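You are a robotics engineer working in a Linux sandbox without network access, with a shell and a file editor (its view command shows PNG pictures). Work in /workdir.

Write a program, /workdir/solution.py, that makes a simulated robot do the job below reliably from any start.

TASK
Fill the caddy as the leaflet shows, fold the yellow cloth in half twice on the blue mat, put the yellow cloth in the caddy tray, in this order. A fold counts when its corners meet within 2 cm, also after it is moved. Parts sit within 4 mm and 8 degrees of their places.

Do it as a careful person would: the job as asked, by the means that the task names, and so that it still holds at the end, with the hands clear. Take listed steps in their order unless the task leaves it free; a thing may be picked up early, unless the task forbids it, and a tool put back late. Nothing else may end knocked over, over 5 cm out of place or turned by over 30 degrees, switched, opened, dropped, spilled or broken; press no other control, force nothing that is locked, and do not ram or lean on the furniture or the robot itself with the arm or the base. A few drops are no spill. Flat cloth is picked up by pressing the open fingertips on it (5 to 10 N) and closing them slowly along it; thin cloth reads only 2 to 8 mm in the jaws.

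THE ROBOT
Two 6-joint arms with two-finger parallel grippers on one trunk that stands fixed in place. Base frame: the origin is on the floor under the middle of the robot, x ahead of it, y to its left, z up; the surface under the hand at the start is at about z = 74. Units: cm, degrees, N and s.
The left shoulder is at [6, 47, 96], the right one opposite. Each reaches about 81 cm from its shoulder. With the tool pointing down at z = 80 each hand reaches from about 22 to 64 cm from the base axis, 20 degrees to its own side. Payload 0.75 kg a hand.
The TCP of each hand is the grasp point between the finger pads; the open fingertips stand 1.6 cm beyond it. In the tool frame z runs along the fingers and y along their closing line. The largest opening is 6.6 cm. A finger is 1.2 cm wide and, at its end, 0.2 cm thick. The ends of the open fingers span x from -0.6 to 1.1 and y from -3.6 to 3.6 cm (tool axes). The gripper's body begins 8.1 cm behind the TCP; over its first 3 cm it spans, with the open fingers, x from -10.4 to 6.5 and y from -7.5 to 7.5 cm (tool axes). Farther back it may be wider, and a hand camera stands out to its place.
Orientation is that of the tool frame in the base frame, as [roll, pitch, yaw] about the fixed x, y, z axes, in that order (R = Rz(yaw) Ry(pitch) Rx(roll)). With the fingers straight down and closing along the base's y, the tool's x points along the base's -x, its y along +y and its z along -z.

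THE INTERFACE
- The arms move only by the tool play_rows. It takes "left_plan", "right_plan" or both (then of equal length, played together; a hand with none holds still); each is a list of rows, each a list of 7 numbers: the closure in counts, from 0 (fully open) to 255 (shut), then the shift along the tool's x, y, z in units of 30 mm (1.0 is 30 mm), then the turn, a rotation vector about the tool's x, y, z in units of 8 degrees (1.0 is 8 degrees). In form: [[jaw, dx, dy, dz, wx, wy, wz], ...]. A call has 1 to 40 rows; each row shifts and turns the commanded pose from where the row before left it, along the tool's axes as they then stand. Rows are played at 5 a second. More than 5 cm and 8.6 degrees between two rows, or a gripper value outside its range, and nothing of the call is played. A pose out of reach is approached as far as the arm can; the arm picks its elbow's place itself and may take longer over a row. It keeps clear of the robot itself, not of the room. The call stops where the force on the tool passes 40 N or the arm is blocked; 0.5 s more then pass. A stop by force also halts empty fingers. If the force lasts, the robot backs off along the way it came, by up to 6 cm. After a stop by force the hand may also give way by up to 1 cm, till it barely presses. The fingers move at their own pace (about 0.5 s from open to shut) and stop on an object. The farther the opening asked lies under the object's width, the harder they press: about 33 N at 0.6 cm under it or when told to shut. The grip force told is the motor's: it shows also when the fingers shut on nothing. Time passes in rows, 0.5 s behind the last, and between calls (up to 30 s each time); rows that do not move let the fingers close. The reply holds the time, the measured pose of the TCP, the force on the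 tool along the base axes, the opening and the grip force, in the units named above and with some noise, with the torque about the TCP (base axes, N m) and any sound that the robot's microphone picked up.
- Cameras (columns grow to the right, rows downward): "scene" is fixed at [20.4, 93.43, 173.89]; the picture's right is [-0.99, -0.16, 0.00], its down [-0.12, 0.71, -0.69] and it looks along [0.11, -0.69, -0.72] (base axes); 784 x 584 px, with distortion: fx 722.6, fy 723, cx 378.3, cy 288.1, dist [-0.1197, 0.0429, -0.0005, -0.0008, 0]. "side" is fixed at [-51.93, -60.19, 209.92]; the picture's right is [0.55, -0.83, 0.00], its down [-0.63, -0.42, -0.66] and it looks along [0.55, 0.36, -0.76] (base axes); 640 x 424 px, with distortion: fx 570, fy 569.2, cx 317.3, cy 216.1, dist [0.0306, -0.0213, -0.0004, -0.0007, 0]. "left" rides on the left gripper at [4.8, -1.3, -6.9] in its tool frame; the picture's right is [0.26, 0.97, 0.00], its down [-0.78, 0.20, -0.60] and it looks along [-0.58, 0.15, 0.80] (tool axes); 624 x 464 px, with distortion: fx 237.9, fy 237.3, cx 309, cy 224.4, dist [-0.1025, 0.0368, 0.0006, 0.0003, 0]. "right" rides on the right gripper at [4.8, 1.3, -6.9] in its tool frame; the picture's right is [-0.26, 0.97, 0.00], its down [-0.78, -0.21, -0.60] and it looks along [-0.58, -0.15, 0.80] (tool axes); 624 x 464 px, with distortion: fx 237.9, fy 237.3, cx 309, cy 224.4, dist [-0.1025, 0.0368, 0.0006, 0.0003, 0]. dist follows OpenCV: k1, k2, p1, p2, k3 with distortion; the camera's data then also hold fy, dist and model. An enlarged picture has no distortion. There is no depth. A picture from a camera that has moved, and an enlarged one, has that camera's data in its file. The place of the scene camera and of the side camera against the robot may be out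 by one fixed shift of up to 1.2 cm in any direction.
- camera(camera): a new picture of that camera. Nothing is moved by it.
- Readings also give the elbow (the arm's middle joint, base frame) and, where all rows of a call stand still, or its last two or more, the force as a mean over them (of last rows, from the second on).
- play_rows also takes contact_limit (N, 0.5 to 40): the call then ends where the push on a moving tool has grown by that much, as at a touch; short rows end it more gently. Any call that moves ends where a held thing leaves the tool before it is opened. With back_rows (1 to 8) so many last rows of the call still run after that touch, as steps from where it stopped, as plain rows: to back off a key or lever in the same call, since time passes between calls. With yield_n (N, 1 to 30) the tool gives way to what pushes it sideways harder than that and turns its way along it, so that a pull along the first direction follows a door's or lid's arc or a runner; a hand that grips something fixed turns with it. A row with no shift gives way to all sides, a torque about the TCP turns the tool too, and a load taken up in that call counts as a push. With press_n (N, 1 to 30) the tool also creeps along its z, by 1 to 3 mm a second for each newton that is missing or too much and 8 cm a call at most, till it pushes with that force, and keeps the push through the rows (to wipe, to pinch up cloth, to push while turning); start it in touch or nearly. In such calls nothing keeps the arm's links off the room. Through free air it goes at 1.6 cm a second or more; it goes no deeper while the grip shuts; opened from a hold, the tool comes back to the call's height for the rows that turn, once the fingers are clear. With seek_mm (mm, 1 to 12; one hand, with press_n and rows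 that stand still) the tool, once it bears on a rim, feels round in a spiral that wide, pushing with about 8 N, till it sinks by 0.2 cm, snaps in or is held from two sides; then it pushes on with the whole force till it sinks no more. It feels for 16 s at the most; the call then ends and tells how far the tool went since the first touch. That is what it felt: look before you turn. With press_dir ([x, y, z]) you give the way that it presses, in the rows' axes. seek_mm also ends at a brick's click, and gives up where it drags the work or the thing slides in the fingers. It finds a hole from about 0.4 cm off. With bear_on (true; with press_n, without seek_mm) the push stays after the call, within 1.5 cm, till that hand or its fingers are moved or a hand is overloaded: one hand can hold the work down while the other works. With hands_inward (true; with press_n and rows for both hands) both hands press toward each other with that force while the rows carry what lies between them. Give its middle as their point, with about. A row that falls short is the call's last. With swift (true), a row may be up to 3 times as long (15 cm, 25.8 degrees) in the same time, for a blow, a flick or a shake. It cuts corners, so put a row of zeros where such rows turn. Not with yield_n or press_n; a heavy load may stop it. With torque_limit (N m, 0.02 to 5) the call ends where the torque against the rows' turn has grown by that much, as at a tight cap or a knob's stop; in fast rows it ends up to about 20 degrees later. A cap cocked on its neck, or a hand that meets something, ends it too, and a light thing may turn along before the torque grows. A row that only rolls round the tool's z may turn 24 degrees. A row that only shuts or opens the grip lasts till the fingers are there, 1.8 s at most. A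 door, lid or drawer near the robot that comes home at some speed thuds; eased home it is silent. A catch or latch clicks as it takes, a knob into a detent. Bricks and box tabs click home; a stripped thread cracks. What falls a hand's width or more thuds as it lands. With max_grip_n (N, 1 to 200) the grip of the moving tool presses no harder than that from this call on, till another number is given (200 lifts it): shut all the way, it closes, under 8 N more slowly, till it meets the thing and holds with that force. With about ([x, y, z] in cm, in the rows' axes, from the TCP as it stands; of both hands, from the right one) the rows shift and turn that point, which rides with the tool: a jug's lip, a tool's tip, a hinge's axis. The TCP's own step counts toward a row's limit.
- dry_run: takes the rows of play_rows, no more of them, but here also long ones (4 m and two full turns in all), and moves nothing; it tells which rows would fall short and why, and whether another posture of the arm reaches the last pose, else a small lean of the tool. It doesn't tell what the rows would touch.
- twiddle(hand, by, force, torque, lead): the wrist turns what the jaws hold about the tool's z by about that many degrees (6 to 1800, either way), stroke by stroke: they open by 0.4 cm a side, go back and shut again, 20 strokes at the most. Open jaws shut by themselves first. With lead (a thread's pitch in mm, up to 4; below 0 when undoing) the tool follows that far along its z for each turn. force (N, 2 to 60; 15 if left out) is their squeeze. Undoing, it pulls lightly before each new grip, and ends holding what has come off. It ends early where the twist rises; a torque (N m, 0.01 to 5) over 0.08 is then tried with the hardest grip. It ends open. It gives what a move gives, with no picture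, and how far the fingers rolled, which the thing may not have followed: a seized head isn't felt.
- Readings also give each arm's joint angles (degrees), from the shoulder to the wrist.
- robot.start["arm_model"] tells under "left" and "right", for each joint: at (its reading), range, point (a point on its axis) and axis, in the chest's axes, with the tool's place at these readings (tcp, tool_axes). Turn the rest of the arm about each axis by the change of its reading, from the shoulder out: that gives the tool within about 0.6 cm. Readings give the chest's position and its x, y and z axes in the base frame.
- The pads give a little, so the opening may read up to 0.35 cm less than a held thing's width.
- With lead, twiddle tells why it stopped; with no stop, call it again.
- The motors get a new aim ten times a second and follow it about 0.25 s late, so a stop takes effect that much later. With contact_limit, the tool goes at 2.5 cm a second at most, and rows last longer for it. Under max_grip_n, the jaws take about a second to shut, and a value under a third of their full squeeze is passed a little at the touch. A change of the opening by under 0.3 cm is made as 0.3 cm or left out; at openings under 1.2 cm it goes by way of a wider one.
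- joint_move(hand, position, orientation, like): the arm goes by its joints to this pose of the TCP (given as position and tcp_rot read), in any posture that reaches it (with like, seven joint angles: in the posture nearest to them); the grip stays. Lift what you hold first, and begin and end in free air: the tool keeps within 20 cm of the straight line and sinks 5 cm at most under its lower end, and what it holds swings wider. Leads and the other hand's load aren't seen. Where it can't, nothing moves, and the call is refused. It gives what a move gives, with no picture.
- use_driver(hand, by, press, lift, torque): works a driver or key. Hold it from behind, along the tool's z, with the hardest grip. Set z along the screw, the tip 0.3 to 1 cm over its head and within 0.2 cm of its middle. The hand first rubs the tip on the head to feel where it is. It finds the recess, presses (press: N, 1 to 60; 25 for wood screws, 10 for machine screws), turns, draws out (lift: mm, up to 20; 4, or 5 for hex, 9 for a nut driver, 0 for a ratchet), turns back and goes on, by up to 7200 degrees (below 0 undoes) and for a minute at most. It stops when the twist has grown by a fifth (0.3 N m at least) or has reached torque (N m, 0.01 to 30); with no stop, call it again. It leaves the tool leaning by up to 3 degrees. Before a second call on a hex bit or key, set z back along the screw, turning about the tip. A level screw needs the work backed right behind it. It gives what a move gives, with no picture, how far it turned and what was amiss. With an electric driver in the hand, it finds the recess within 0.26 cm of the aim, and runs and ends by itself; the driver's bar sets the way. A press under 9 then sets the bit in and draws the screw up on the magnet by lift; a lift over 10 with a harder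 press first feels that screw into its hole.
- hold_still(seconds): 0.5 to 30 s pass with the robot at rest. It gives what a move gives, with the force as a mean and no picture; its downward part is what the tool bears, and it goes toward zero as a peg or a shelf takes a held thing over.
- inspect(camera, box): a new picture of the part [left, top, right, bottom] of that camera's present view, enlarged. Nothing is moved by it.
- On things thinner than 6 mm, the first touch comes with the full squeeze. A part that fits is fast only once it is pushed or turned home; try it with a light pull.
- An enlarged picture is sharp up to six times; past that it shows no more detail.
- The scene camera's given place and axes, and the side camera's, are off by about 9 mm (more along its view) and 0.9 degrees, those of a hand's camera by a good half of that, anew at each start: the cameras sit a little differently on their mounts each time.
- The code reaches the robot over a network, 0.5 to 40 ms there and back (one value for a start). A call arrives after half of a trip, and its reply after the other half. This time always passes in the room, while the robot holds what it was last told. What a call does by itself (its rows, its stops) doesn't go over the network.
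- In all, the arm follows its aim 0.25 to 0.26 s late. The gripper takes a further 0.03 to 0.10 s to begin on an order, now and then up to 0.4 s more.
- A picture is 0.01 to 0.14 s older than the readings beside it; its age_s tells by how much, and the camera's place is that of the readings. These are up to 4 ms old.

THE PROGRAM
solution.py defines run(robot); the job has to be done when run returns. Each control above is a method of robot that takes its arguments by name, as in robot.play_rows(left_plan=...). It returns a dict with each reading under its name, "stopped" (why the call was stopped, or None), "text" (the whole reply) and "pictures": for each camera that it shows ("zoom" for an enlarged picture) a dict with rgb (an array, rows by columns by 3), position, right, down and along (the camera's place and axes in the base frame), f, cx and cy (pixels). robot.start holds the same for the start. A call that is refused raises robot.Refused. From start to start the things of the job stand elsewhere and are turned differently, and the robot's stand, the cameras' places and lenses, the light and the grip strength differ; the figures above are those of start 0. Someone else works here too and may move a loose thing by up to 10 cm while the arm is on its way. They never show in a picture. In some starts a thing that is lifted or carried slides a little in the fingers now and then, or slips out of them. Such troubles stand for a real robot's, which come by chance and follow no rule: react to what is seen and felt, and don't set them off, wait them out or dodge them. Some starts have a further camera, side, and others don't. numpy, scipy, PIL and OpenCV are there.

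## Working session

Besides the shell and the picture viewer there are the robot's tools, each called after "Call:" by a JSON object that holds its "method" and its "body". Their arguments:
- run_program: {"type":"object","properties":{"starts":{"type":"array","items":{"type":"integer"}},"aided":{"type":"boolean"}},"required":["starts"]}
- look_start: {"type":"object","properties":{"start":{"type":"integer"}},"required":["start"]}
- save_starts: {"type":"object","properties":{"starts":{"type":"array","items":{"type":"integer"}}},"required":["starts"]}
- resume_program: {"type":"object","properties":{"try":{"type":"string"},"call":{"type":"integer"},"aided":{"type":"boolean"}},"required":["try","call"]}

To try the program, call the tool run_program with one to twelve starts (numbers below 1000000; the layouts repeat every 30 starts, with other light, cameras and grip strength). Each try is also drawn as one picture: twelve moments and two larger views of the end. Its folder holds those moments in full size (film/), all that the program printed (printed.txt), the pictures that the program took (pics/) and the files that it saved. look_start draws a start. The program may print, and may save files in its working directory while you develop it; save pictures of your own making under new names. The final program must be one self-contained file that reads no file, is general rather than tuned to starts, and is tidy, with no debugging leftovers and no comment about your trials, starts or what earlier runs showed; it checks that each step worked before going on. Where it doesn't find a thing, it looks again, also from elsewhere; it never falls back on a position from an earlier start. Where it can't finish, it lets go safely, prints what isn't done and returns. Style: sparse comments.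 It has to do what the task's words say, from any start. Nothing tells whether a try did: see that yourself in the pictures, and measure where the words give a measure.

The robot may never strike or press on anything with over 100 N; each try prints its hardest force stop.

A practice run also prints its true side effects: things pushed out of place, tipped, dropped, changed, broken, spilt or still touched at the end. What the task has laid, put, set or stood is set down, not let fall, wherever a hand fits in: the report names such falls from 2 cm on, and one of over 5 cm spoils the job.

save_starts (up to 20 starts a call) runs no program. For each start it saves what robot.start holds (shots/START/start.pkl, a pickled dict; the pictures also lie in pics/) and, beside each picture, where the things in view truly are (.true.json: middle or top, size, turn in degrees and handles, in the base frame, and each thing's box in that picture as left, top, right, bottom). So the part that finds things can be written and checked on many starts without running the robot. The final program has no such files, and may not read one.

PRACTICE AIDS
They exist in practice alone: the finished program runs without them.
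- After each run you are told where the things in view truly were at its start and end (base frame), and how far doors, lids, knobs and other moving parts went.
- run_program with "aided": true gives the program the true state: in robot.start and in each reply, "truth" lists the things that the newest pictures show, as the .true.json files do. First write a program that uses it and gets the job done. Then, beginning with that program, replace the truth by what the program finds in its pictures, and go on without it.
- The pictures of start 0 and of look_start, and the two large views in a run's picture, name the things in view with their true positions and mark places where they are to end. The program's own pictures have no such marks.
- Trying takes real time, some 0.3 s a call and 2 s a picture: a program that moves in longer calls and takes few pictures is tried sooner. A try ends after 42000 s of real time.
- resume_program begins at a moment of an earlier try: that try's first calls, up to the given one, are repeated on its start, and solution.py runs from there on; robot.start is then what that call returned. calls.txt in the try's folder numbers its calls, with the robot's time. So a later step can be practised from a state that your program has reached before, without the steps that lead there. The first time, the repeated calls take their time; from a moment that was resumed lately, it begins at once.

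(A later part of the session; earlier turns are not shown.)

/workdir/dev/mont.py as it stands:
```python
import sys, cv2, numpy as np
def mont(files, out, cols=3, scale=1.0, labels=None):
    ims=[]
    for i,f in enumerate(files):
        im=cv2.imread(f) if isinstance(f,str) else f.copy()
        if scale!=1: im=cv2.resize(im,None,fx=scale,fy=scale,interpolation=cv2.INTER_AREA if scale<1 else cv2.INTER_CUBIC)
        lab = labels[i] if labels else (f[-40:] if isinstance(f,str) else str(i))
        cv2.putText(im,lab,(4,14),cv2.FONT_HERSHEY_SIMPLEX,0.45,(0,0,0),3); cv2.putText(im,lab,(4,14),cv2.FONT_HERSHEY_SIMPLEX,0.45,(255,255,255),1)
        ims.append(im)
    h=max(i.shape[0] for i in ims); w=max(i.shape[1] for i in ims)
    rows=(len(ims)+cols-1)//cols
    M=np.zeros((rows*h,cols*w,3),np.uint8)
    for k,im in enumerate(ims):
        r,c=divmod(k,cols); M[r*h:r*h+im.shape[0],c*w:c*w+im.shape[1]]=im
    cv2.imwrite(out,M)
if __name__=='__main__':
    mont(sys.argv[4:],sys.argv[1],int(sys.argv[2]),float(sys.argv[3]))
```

View /workdir/view/a.png

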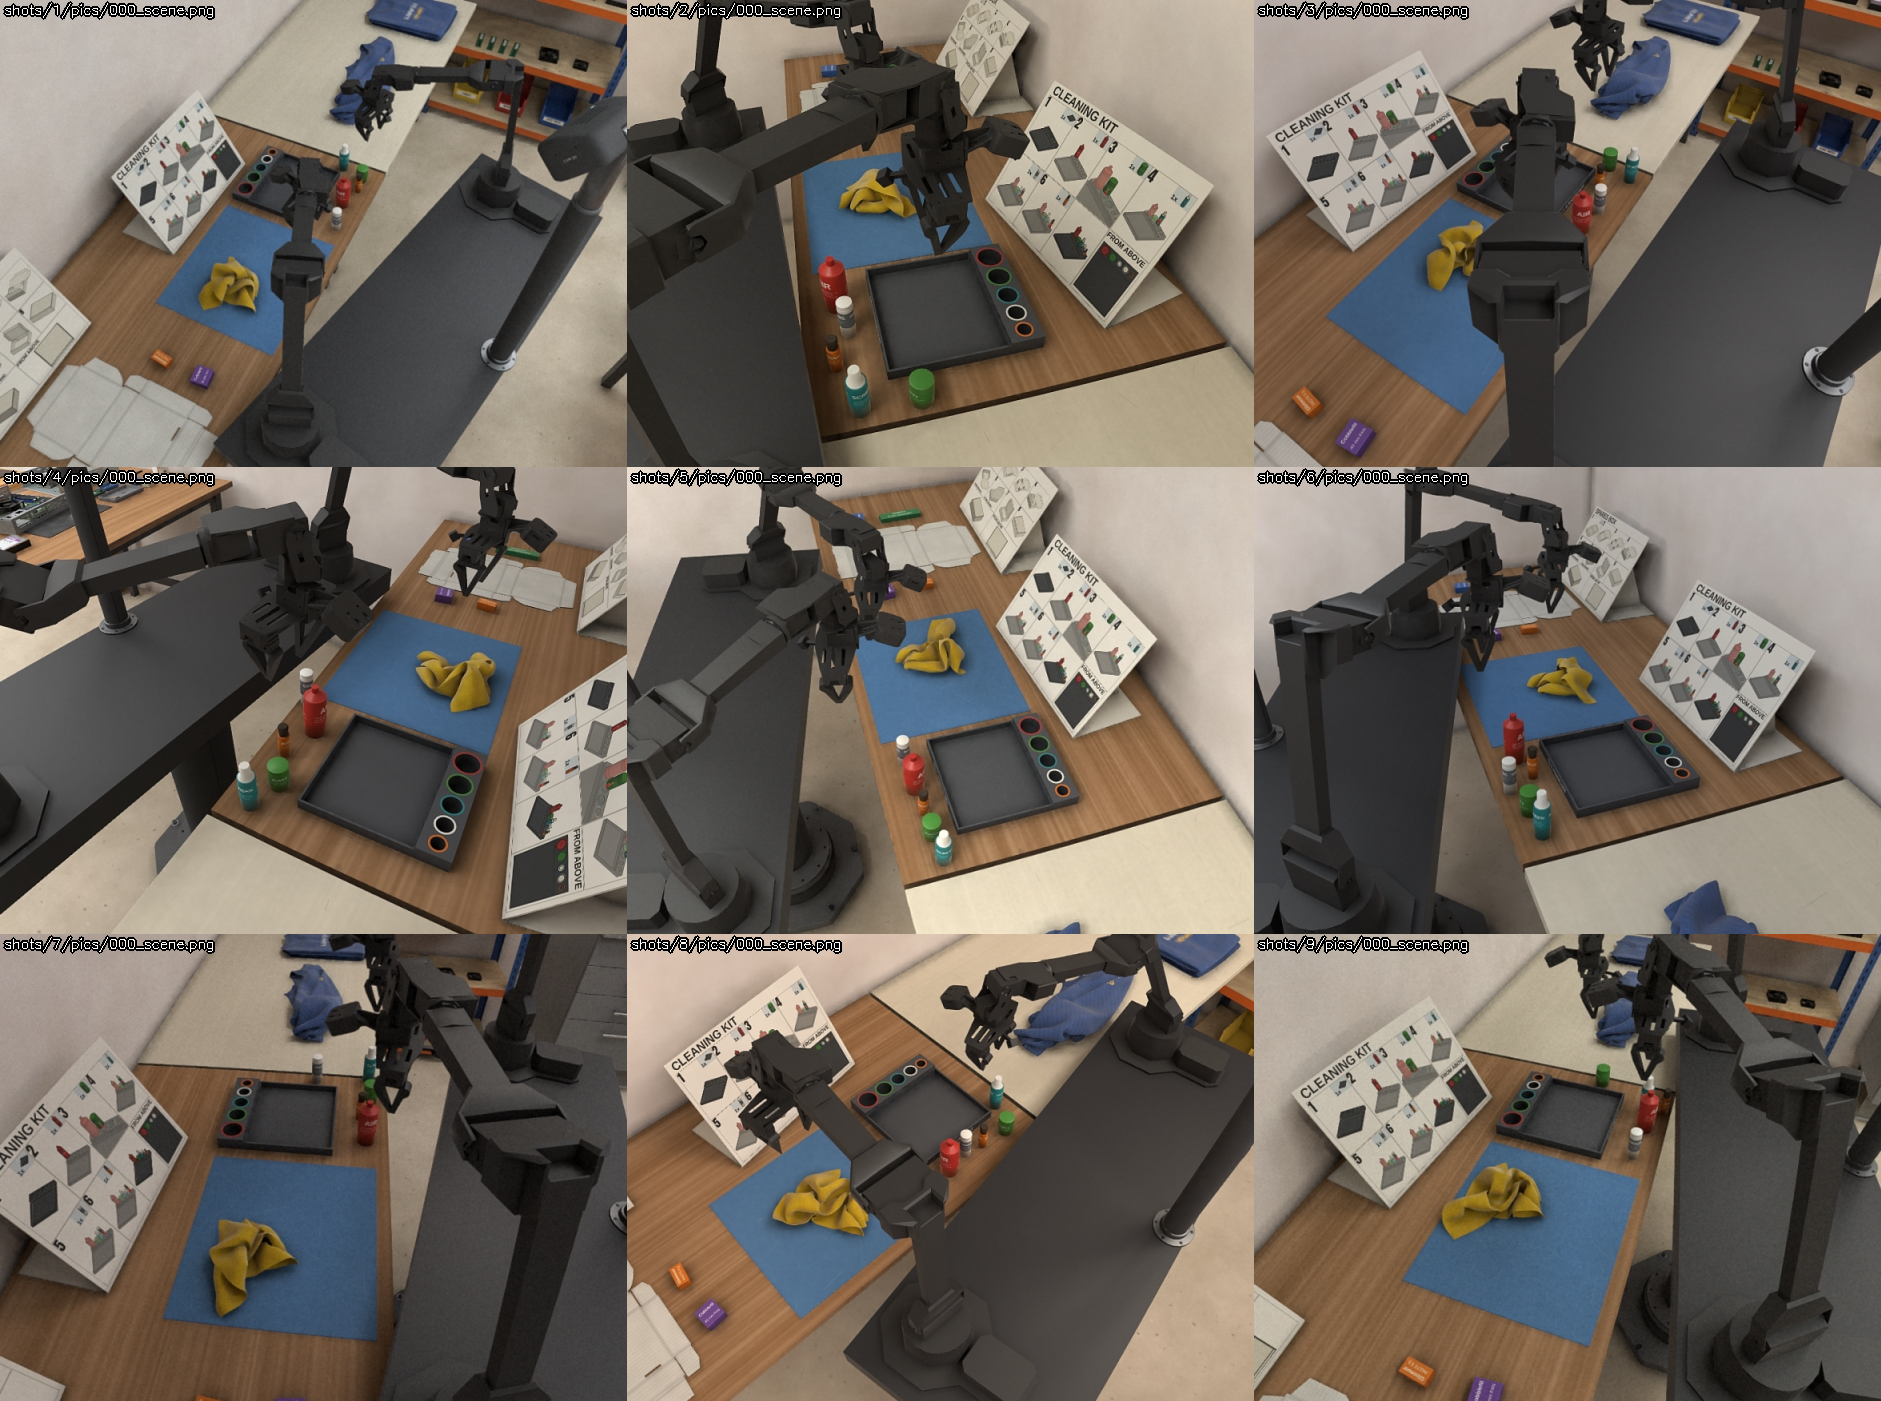

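```bash
cd /workdir; python3 dev/mont.py view/a.png 4 0.6 shots/{10,11,12,13,14,15,16,17,18,19,20,21,22,23,24,25,26,27,28,29}/pics/000_scene.png
python3 - <<'E'
import json,pickle,numpy as np
for s in range(30):
    d=pickle.load(open(f'shots/{s}/start.pkl','rb'))
    T={}
    for c in ['scene','left','right','side']:
        try:
            for t in json.load(open(f'shots/{s}/pics/000_{c}.true.json'))['things']: T[t['name']]=t
        except Exception as e: pass
    c=T['caddy']; m=T['blue mat']; k=T['yellow cloth']
    sh=d['arm_model']['left']['point'][1]
    print(s,len(d['pictures']),'chest',d['chest position'],'cad',c['centre'],c['yaw'],c['size'][:2],'mat',m['top'][:2],m['yaw'],m['size'],'cl',k['centre'][:2],k['lies_open'],[n for n in T if n not in ('caddy','blue mat','yellow cloth','caddy tray','air duster','putty pot','screen spray','swab tube','keyboard brush')])
    print('     ',[(T[n]['centre'][:2],T[n]['size'][0]) if n in T else None for n in ('air duster','putty pot','screen spray','swab tube','keyboard brush')])
E
```

```text
0 4 chest [0.01, -0.01, 96.0] cad [49.5, -17.8, 75.5] -100.0 [24.0, 26.8] mat [50.5, 17.5] -100.0 [39.6, 36.6] cl [53.8, 16.8] 0.29 []
      [([32.5, -5.3], 4.4), ([27.5, -19.3], 3.8), ([33.4, -12.1], 3.2), ([28.5, -10.8], 2.7), ([26.7, -27.7], 2.2)]
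1 4 chest [-0.01, -0.01, 96.0] cad [61.5, -14.9, 75.5] -76.0 [24.0, 26.8] mat [48.1, 17.8] -76.0 [39.6, 36.6] cl [47.4, 23.9] 0.23 []
      [([43.4, -20.6], 4.4), ([45.1, -33.1], 3.8), ([52.8, -33.4], 3.2), ([39.1, -12.0], 2.7), ([43.0, -28.3], 2.2)]
2 4 chest [-0.01, -0.02, 96.0] cad [43.9, -14.0, 75.5] -94.0 [24.0, 26.8] mat [41.6, 21.3] -94.0 [39.6, 36.6] cl [39.4, 22.4] 0.21 []
      [([24.9, -6.6], 4.4), ([33.7, -29.9], 3.8), ([24.2, -28.8], 3.2), ([25.6, -13.4], 2.7), ([22.2, -20.0], 2.2)]
3 4 chest [-0.01, 0.01, 96.01] cad [55.1, -14.9, 75.5] -87.0 [24.0, 26.8] mat [48.1, 19.7] -87.0 [39.6, 36.6] cl [51.5, 12.3] 0.22 []
      [([35.4, -9.6], 4.4), ([40.9, -32.1], 3.8), ([34.1, -31.0], 3.2), ([34.9, -16.8], 2.7), ([39.1, -23.8], 2.2)]
4 4 chest [-0.0, 0.01, 95.98] cad [50.7, 3.6, 75.5] -82.0 [24.0, 26.8] mat [40.6, 37.5] -82.0 [39.6, 36.6] cl [47.7, 37.2] 0.25 ['leaflet']
      [([30.9, 6.4], 4.4), ([33.5, -8.3], 3.8), ([32.1, -14.6], 3.2), ([24.3, 12.5], 2.7), ([29.7, -1.9], 2.2)]
5 4 chest [-0.0, -0.01, 96.0] cad [60.7, -16.3, 75.5] -78.0 [24.0, 26.8] mat [48.7, 17.0] -78.0 [39.6, 36.6] cl [49.1, 21.8] 0.27 []
      [([41.9, -18.7], 4.4), ([44.8, -30.2], 3.8), ([46.7, -36.0], 3.2), ([39.9, -11.6], 2.7), ([43.5, -24.9], 2.2)]
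6 4 chest [-0.01, 0.01, 95.99] cad [52.9, -2.9, 75.5] -76.0 [24.0, 26.8] mat [39.3, 29.8] -76.0 [39.6, 36.6] cl [45.2, 31.4] 0.22 ['fan carton', 'paste carton', 'leaflet']
      [([31.4, 1.4], 4.4), ([34.0, -15.3], 3.8), ([36.0, -21.6], 3.2), ([30.2, -9.0], 2.7), ([35.0, -4.8], 2.2)]
7 4 chest [-0.0, -0.0, 95.98] cad [55.7, -14.9, 75.5] -77.0 [24.0, 26.8] mat [42.7, 18.0] -77.0 [39.6, 36.6] cl [47.0, 25.1] 0.23 []
      [([34.0, -14.0], 4.4), ([36.6, -29.4], 3.8), ([39.1, -37.9], 3.2), ([52.3, -32.7], 2.7), ([37.3, -21.6], 2.2)]
8 4 chest [-0.02, -0.0, 96.01] cad [45.3, 1.1, 75.5] -100.0 [24.0, 26.8] mat [46.5, 36.4] -100.0 [39.6, 36.6] cl [44.9, 35.7] 0.29 ['fan carton']
      [([28.9, 11.2], 4.4), ([24.7, -6.8], 3.8), ([31.2, -12.2], 3.2), ([28.7, 5.0], 2.7), ([26.8, 0.4], 2.2)]
9 4 chest [-0.01, 0.01, 96.0] cad [46.0, -12.5, 75.5] -98.0 [24.0, 26.8] mat [46.0, 22.9] -98.0 [39.6, 36.6] cl [53.4, 17.8] 0.29 []
      [([24.9, -11.7], 4.4), ([37.7, -28.2], 3.8), ([25.3, -19.0], 3.2), ([27.1, -1.4], 2.7), ([20.4, -18.8], 2.2)]
10 4 chest [-0.0, -0.02, 96.01] cad [50.9, -0.8, 75.5] -94.0 [24.0, 26.8] mat [48.2, 34.4] -94.0 [39.6, 36.6] cl [52.0, 38.7] 0.23 []
      [([32.0, -1.0], 4.4), ([30.3, -7.3], 3.8), ([40.0, -17.0], 3.2), ([28.5, 12.6], 2.7), ([30.7, -14.5], 2.2)]
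11 4 chest [0.01, -0.0, 96.0] cad [57.7, -10.3, 75.5] -95.0 [24.0, 26.8] mat [56.0, 25.0] -95.0 [39.6, 36.6] cl [63.8, 25.8] 0.29 []
      [([38.8, -24.4], 4.4), ([39.4, -8.6], 3.8), ([41.1, -0.7], 3.2), ([35.9, 2.3], 2.7), ([37.3, -17.9], 2.2)]
12 4 chest [0.0, -0.01, 95.99] cad [61.8, -9.8, 75.5] -77.0 [24.0, 26.8] mat [48.9, 23.2] -77.0 [39.6, 36.6] cl [55.2, 19.9] 0.22 []
      [([40.7, -8.3], 4.4), ([39.6, -19.7], 3.8), ([46.5, -19.8], 3.2), ([37.3, -2.0], 2.7), ([49.3, -29.1], 2.2)]
13 4 chest [0.01, -0.01, 95.99] cad [51.4, -19.0, 75.5] -80.0 [24.0, 26.8] mat [40.6, 14.6] -80.0 [39.6, 36.6] cl [41.1, 19.3] 0.27 []
      [([31.7, -14.7], 4.4), ([32.6, -31.0], 3.8), ([40.3, -36.9], 3.2), ([24.0, -6.7], 2.7), ([33.7, -25.5], 2.2)]
14 4 chest [0.01, 0.01, 95.99] cad [49.6, -12.0, 75.5] -79.0 [24.0, 26.8] mat [38.1, 21.4] -79.0 [39.6, 36.6] cl [37.7, 17.6] 0.32 []
      [([30.4, -9.6], 4.4), ([26.7, -3.1], 3.8), ([29.3, -28.3], 3.2), ([27.0, -22.2], 2.7), ([32.9, -21.9], 2.2)]
15 4 chest [-0.01, 0.0, 95.99] cad [49.7, -13.2, 75.5] -85.0 [24.0, 26.8] mat [41.8, 21.2] -85.0 [39.6, 36.6] cl [46.3, 21.8] 0.31 []
      [([27.4, -11.4], 4.4), ([27.3, -27.3], 3.8), ([22.8, -4.1], 3.2), ([30.2, -3.7], 2.7), ([30.9, -16.8], 2.2)]
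16 4 chest [-0.0, -0.0, 96.0] cad [51.6, -16.7, 75.5] -97.0 [24.0, 26.8] mat [51.0, 18.7] -97.0 [39.6, 36.6] cl [53.8, 13.6] 0.25 []
      [([34.7, -5.8], 4.4), ([30.1, -14.2], 3.8), ([31.3, -31.3], 3.2), ([27.0, -2.7], 2.7), ([29.8, -24.7], 2.2)]
17 4 chest [-0.0, 0.01, 96.01] cad [52.7, -9.7, 75.5] -82.0 [24.0, 26.8] mat [42.6, 24.2] -82.0 [39.6, 36.6] cl [44.3, 20.0] 0.22 ['leaflet']
      [([32.4, -8.8], 4.4), ([33.6, -28.7], 3.8), ([41.7, -27.7], 3.2), ([32.8, -1.0], 2.7), ([29.1, -15.8], 2.2)]
18 4 chest [-0.02, -0.0, 95.99] cad [50.9, -9.4, 75.5] -85.0 [24.0, 26.8] mat [43.1, 25.0] -85.0 [39.6, 36.6] cl [40.7, 20.1] 0.21 []
      [([38.6, -27.4], 4.4), ([32.6, -18.7], 3.8), ([32.5, -3.1], 3.2), ([29.2, -9.0], 2.7), ([32.2, -24.0], 2.2)]
19 4 chest [-0.01, -0.01, 96.02] cad [61.7, -13.1, 75.5] -77.0 [24.0, 26.8] mat [49.1, 19.9] -77.0 [39.6, 36.6] cl [56.0, 23.4] 0.23 []
      [([46.7, -25.0], 4.4), ([41.8, -10.4], 3.8), ([43.7, -31.7], 3.2), ([35.2, -10.0], 2.7), ([57.4, -30.9], 2.2)]
20 4 chest [-0.02, 0.01, 96.01] cad [53.5, -30.9, 75.5] -86.0 [24.0, 26.8] mat [46.2, 3.7] -86.0 [39.6, 36.6] cl [49.1, 0.5] 0.22 ['fan carton']
      [([35.7, -24.6], 4.4), ([32.3, -34.0], 3.8), ([33.6, -47.2], 3.2), ([34.5, -18.5], 2.7), ([31.8, -42.0], 2.2)]
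21 4 chest [0.0, -0.01, 96.01] cad [49.4, -3.7, 75.5] -87.0 [24.0, 26.8] mat [42.4, 31.0] -87.0 [39.6, 36.6] cl [39.9, 32.0] 0.29 []
      [([29.9, -1.8], 4.4), ([30.7, -13.2], 3.8), ([38.4, -19.9], 3.2), ([30.4, -19.0], 2.7), ([26.1, -8.2], 2.2)]
22 4 chest [-0.01, -0.01, 96.02] cad [47.4, -14.0, 75.5] -102.0 [24.0, 26.8] mat [49.9, 21.3] -102.0 [39.6, 36.6] cl [54.5, 16.7] 0.22 []
      [([27.5, -6.2], 4.4), ([31.7, 0.3], 3.8), ([30.4, -29.8], 3.2), ([25.4, 0.1], 2.7), ([24.5, -18.1], 2.2)]
23 4 chest [-0.01, -0.01, 95.99] cad [50.4, -20.7, 75.5] -80.0 [24.0, 26.8] mat [39.5, 12.9] -80.0 [39.6, 36.6] cl [45.4, 8.2] 0.2 []
      [([30.3, -11.2], 4.4), ([30.6, -30.8], 3.8), ([34.1, -36.9], 3.2), ([23.8, -13.3], 2.7), ([30.5, -21.3], 2.2)]
24 4 chest [0.01, 0.01, 96.01] cad [45.7, -10.2, 75.5] -89.0 [24.0, 26.8] mat [40.0, 24.7] -89.0 [39.6, 36.6] cl [40.4, 26.6] 0.26 ['leaflet']
      [([27.4, -6.5], 4.4), ([24.4, 0.2], 3.8), ([26.7, -17.0], 3.2), ([20.8, -10.7], 2.7), ([34.4, -25.9], 2.2)]
25 4 chest [0.0, 0.0, 96.0] cad [50.3, -11.8, 75.5] -98.0 [24.0, 26.8] mat [50.3, 23.5] -98.0 [39.6, 36.6] cl [55.0, 25.1] 0.3 []
      [([30.6, -3.7], 4.4), ([28.4, -20.5], 3.8), ([32.1, -10.4], 3.2), ([29.6, 2.0], 2.7), ([26.2, -9.1], 2.2)]
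26 4 chest [0.02, 0.0, 96.0] cad [49.2, -15.2, 75.5] -103.0 [24.0, 26.8] mat [51.9, 20.0] -103.0 [39.6, 36.6] cl [52.1, 12.6] 0.32 ['leaflet']
      [([31.4, -8.6], 4.4), ([28.7, -15.4], 3.8), ([27.0, -24.7], 3.2), ([29.6, 0.3], 2.7), ([34.5, -1.1], 2.2)]
27 4 chest [-0.01, -0.01, 95.98] cad [49.0, -8.1, 75.5] -82.0 [24.0, 26.8] mat [39.5, 25.9] -82.0 [39.6, 36.6] cl [41.8, 22.5] 0.27 []
      [([28.7, -7.4], 4.4), ([30.0, -22.9], 3.8), ([36.3, -25.4], 3.2), ([25.5, 2.2], 2.7), ([44.2, -25.1], 2.2)]
28 4 chest [-0.0, 0.0, 95.99] cad [57.6, -6.2, 75.5] -101.0 [24.0, 26.8] mat [59.4, 29.1] -101.0 [39.6, 36.6] cl [61.1, 35.5] 0.28 []
      [([40.6, 4.7], 4.4), ([31.5, -13.9], 3.8), ([37.8, -17.7], 3.2), ([35.3, 0.0], 2.7), ([40.1, -6.1], 2.2)]
29 4 chest [0.02, 0.0, 96.01] cad [48.2, -9.7, 75.5] -77.0 [24.0, 26.8] mat [35.2, 23.2] -77.0 [39.6, 36.6] cl [41.2, 26.8] 0.2 ['leaflet']
      [([28.9, -9.0], 4.4), ([31.5, -18.4], 3.8), ([34.2, -28.0], 3.2), ([24.1, -13.1], 2.7), ([42.9, -28.9], 2.2)]
```

View /workdir/view/a.png

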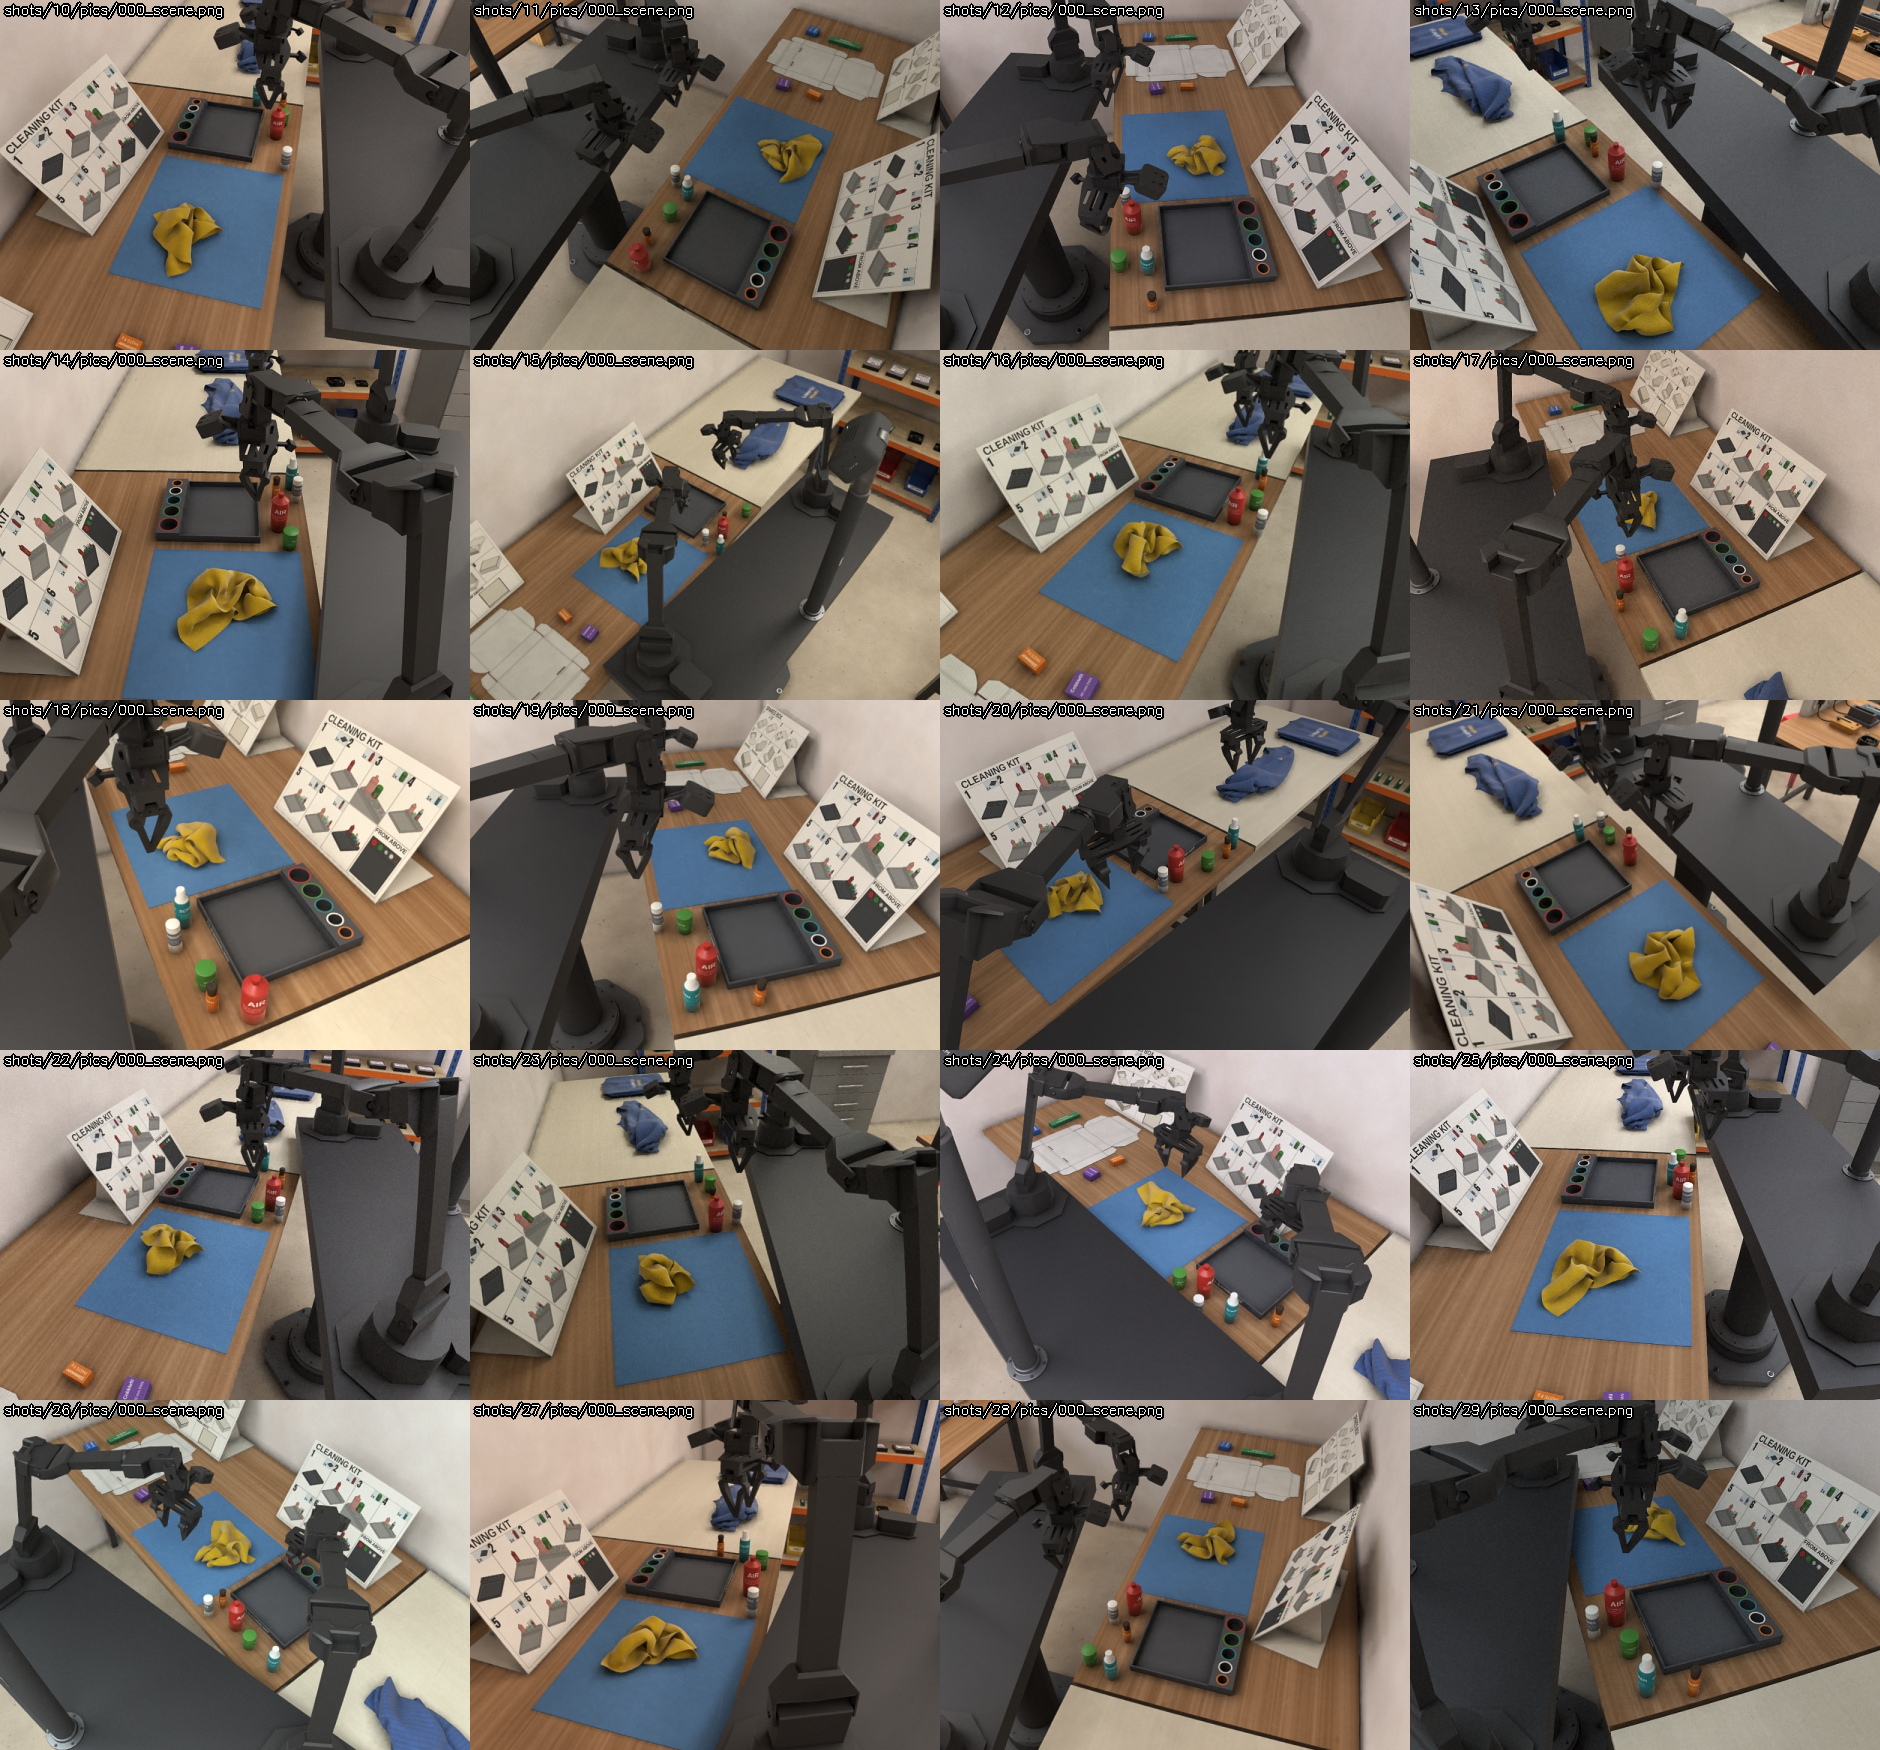

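```bash
cd /workdir; cat > solution.py <<'E'
import numpy as np, time
def show(r):
    print({k:v for k,v in r.items() if k not in ('pictures','arm_model')})
    for c,p in r.get('pictures',{}).items():
        print('  pic',c,{kk:(vv if kk!='rgb' else vv.shape) for kk,vv in p.items()})
def run(robot):
    print([a for a in dir(robot) if not a.startswith('_')])
    r=robot.inspect(camera='scene',box=[440,90,740,410]); show(r)
    r=robot.inspect(camera='scene',box=[470,110,610,250]); show(r)
    r=robot.inspect(camera='scene',box=[560,170,740,410]); show(r)
    r=robot.inspect(camera='scene',box=[220,300,540,540]); show(r)
    r=robot.inspect(camera='scene',box=[250,190,390,295]); show(r)
    r=robot.camera(camera='left'); show(r)
    r=robot.inspect(camera='left',box=[0,0,624,464]); show(r)
    r=robot.inspect(camera='left',box=[250,130,450,280]); show(r)
    r=robot.play_rows(left_plan=[[0,0,0,0,0,0,0]]*3); show(r)
    r=robot.play_rows(left_plan=[[255,0,0,0,0,0,0]]*3,right_plan=[[255,0,0,0,0,0,0]]*3); show(r)
    r=robot.camera(camera='left'); show(r)
    r=robot.camera(camera='right'); show(r)
    r=robot.dry_run(left_plan=[[0,-20,0,0,0,0,0]]); show(r)
    r=robot.dry_run(left_plan=[[0,-2,0,0,0,0,0]]); show(r)
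    r=robot.hold_still(seconds=0.5); show(r)
    r=robot.joint_move(hand='left',position=[40,20,100],orientation=[180,0,180]); show(r)
E
```

```text
(no output)
```

Call:
{"method": "run_program", "body": {"starts": [2], "aided": true}}

```text
start 2: the program ran to its end; ended at 6 s after 16 calls; force stops 0; side effects: none; picture: runs/003_start2/film.png
truly, at the start (base frame, cm): air duster middle [24.9, -6.6, 79.9], turned -151.0 degrees; putty pot middle [33.7, -29.9, 76.8], turned 14.0 degrees; screen spray middle [24.2, -28.8, 79.3], turned -54.0 degrees; swab tube middle [25.6, -13.4, 78.0], turned -177.0 degrees; keyboard brush middle [22.2, -20.0, 77.8], turned 65.0 degrees; yellow cloth middle [39.4, 22.4, 76.4], its own corners [[30.4, 20.7, 75.2], [36.0, 21.0, 74.3], [47.5, 15.2, 74.3], [33.4, 29.0, 74.3]], 21% lying open; blue mat top [41.6, 21.3, 74.2], turned -94.0 degrees; caddy tray top [40.9, -13.8, 74.4], turned -94.0 degrees; caddy middle [43.9, -14.0, 75.5], turned -94.0 degrees
truly, at the end (base frame, cm): air duster middle [24.9, -6.6, 79.9], turned -151.0 degrees; putty pot middle [33.7, -29.9, 76.8], turned 14.0 degrees; screen spray middle [24.2, -28.8, 79.3], turned -54.0 degrees; swab tube middle [25.6, -13.4, 78.0], turned -177.0 degrees; keyboard brush middle [22.2, -20.0, 77.8], turned 65.0 degrees; yellow cloth middle [39.4, 22.4, 76.4], its own corners [[30.4, 20.7, 75.2], [36.0, 21.0, 74.3], [47.5, 15.2, 74.3], [33.4, 29.0, 74.3]], 21% lying open; blue mat top [41.6, 21.3, 74.2], turned -94.0 degrees; caddy tray top [40.9, -13.8, 74.4], turned -94.0 degrees; caddy middle [43.9, -14.0, 75.5], turned -94.0 degrees; fan carton middle [38.7, 55.1, 75.2], turned -87.0 degrees; paste carton middle [50.7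, 54.7, 75.1], turned -10.0 degrees
finger_gap: 0.0\nright_grasp_force: 16.5\nright_joint angles: [34.7, 5.6, 0.0, 88.0, 0.2, 86.9, 34.7]\nright_elbow: [13.29, -42.01, 125.32]\nchest position: [-0.01, -0.02, 96.0]\nchest axes: [[1.0, 0.0, 0.0], [0.0, 1.0, 0.0], [0.0, 0.0, 1.0]]', 'time': 5.7, 'left_position': [39.99, 19.86, 98.16], 'left_tcp_rot': [178.5, -2.0, 179.9], 'left_force': [10.3, -9.5, 1.6], 'left_torque': [0.14, 0.18, 0.05], 'left_finger_gap': 0.0, 'left_grasp_force': 16.1, 'left_joint angles': [38.6, 17.6, 0.0, 81.3, 0.1, 83.6, 38.4], 'left_elbow': [17.51, 37.79, 122.81], 'right_position': [37.73, -24.97, 103.39], 'right_tcp_rot': [-179.8, -0.5, 179.9], 'right_force': [1.2, 1.3, 0.5], 'right_torque': [0.01, -0.09, -0.04], 'right_finger_gap': 0.0, 'right_grasp_force': 16.5, 'right_joint angles': [34.7, 5.6, 0.0, 88.0, 0.2, 86.9, 34.7], 'right_elbow': [13.29, -42.01, 125.32], 'chest position': [-0.01, -0.02, 96.0], 'chest axes': [[1.0, 0.0, 0.0], [0.0, 1.0, 0.0], [0.0, 0.0, 1.0]], 'truth': [{'name': 'air duster', 'centre': [24.9, -6.6, 79.9], 'size': [4.4, 4.4, 11.8], 'yaw': -151.0, 'tilt': 0, 'foot_top_z': [74.0, 85.8]}, {'name': 'putty pot', 'centre': [33.7, -29.9, 76.8], 'size': [3.8, 3.8, 5.6], 'yaw': 14.0, 'tilt': 0, 'foot_top_z': [74.0, 79.6]}, {'name': 'screen spray', 'centre': [24.2, -28.8, 79.3], 'size': [3.2, 3.2, 10.6], 'yaw': -54.0, 'tilt': 0, 'foot_top_z': [74.0, 84.6]}, {'name': 'swab tube', 'centre': [25.6, -13.4, 78.0], 'size': [2.7, 2.7, 8.1], 'yaw': -177.0, 'tilt': 0, 'foot_top_z': [74.0, 82.1]}, {'name': 'keyboard brush', 'centre': [22.2, -20.0, 77.8], 'size': [2.2, 2.2, 7.7], 'yaw': 65.0, 'tilt': 0, 'foot_top_z': [74.0, 81.7]}, {'name': 'yellow cloth', 'centre': [39.4, 22.4, 76.4], 'corners': [[47.5, 15.2, 74.3], [39.4, 32.4, 75.1], [30.4, 20.7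, 75.2], [43.1, 13.3, 75.7]], 'top_z': 81.4, 'own_corners': [[30.4, 20.7, 75.2], [36.0, 21.0, 74.3], [47.5, 15.2, 74.3], [33.4, 29.0, 74.3]], 'lies_open': 0.21}, {'name': 'blue mat', 'top': [41.6, 21.3, 74.2], 'size': [39.6, 36.6], 'yaw': -94.0}, {'name': 'caddy tray', 'top': [40.9, -13.8, 74.4], 'size': [23.0, 19.8], 'yaw': -94.0}, {'name': 'caddy', 'centre': [43.9, -14.0, 75.5], 'size': [24.0, 26.8, 3.0], 'yaw': -94.0, 'tilt': 0, 'foot_top_z': [74.0, 77.0]}, {'name': 'fan carton', 'centre': [38.7, 55.1, 75.2], 'size': [4.6, 4.6, 2.4], 'yaw': -87.0, 'tilt': 0, 'foot_top_z': [74.0, 76.4]}, {'name': 'paste carton', 'centre': [50.7, 54.7, 75.1], 'size': [5.0, 2.8, 2.2], 'yaw': -10.0, 'tilt': 0, 'foot_top_z': [74.0, 76.2]}]}
```

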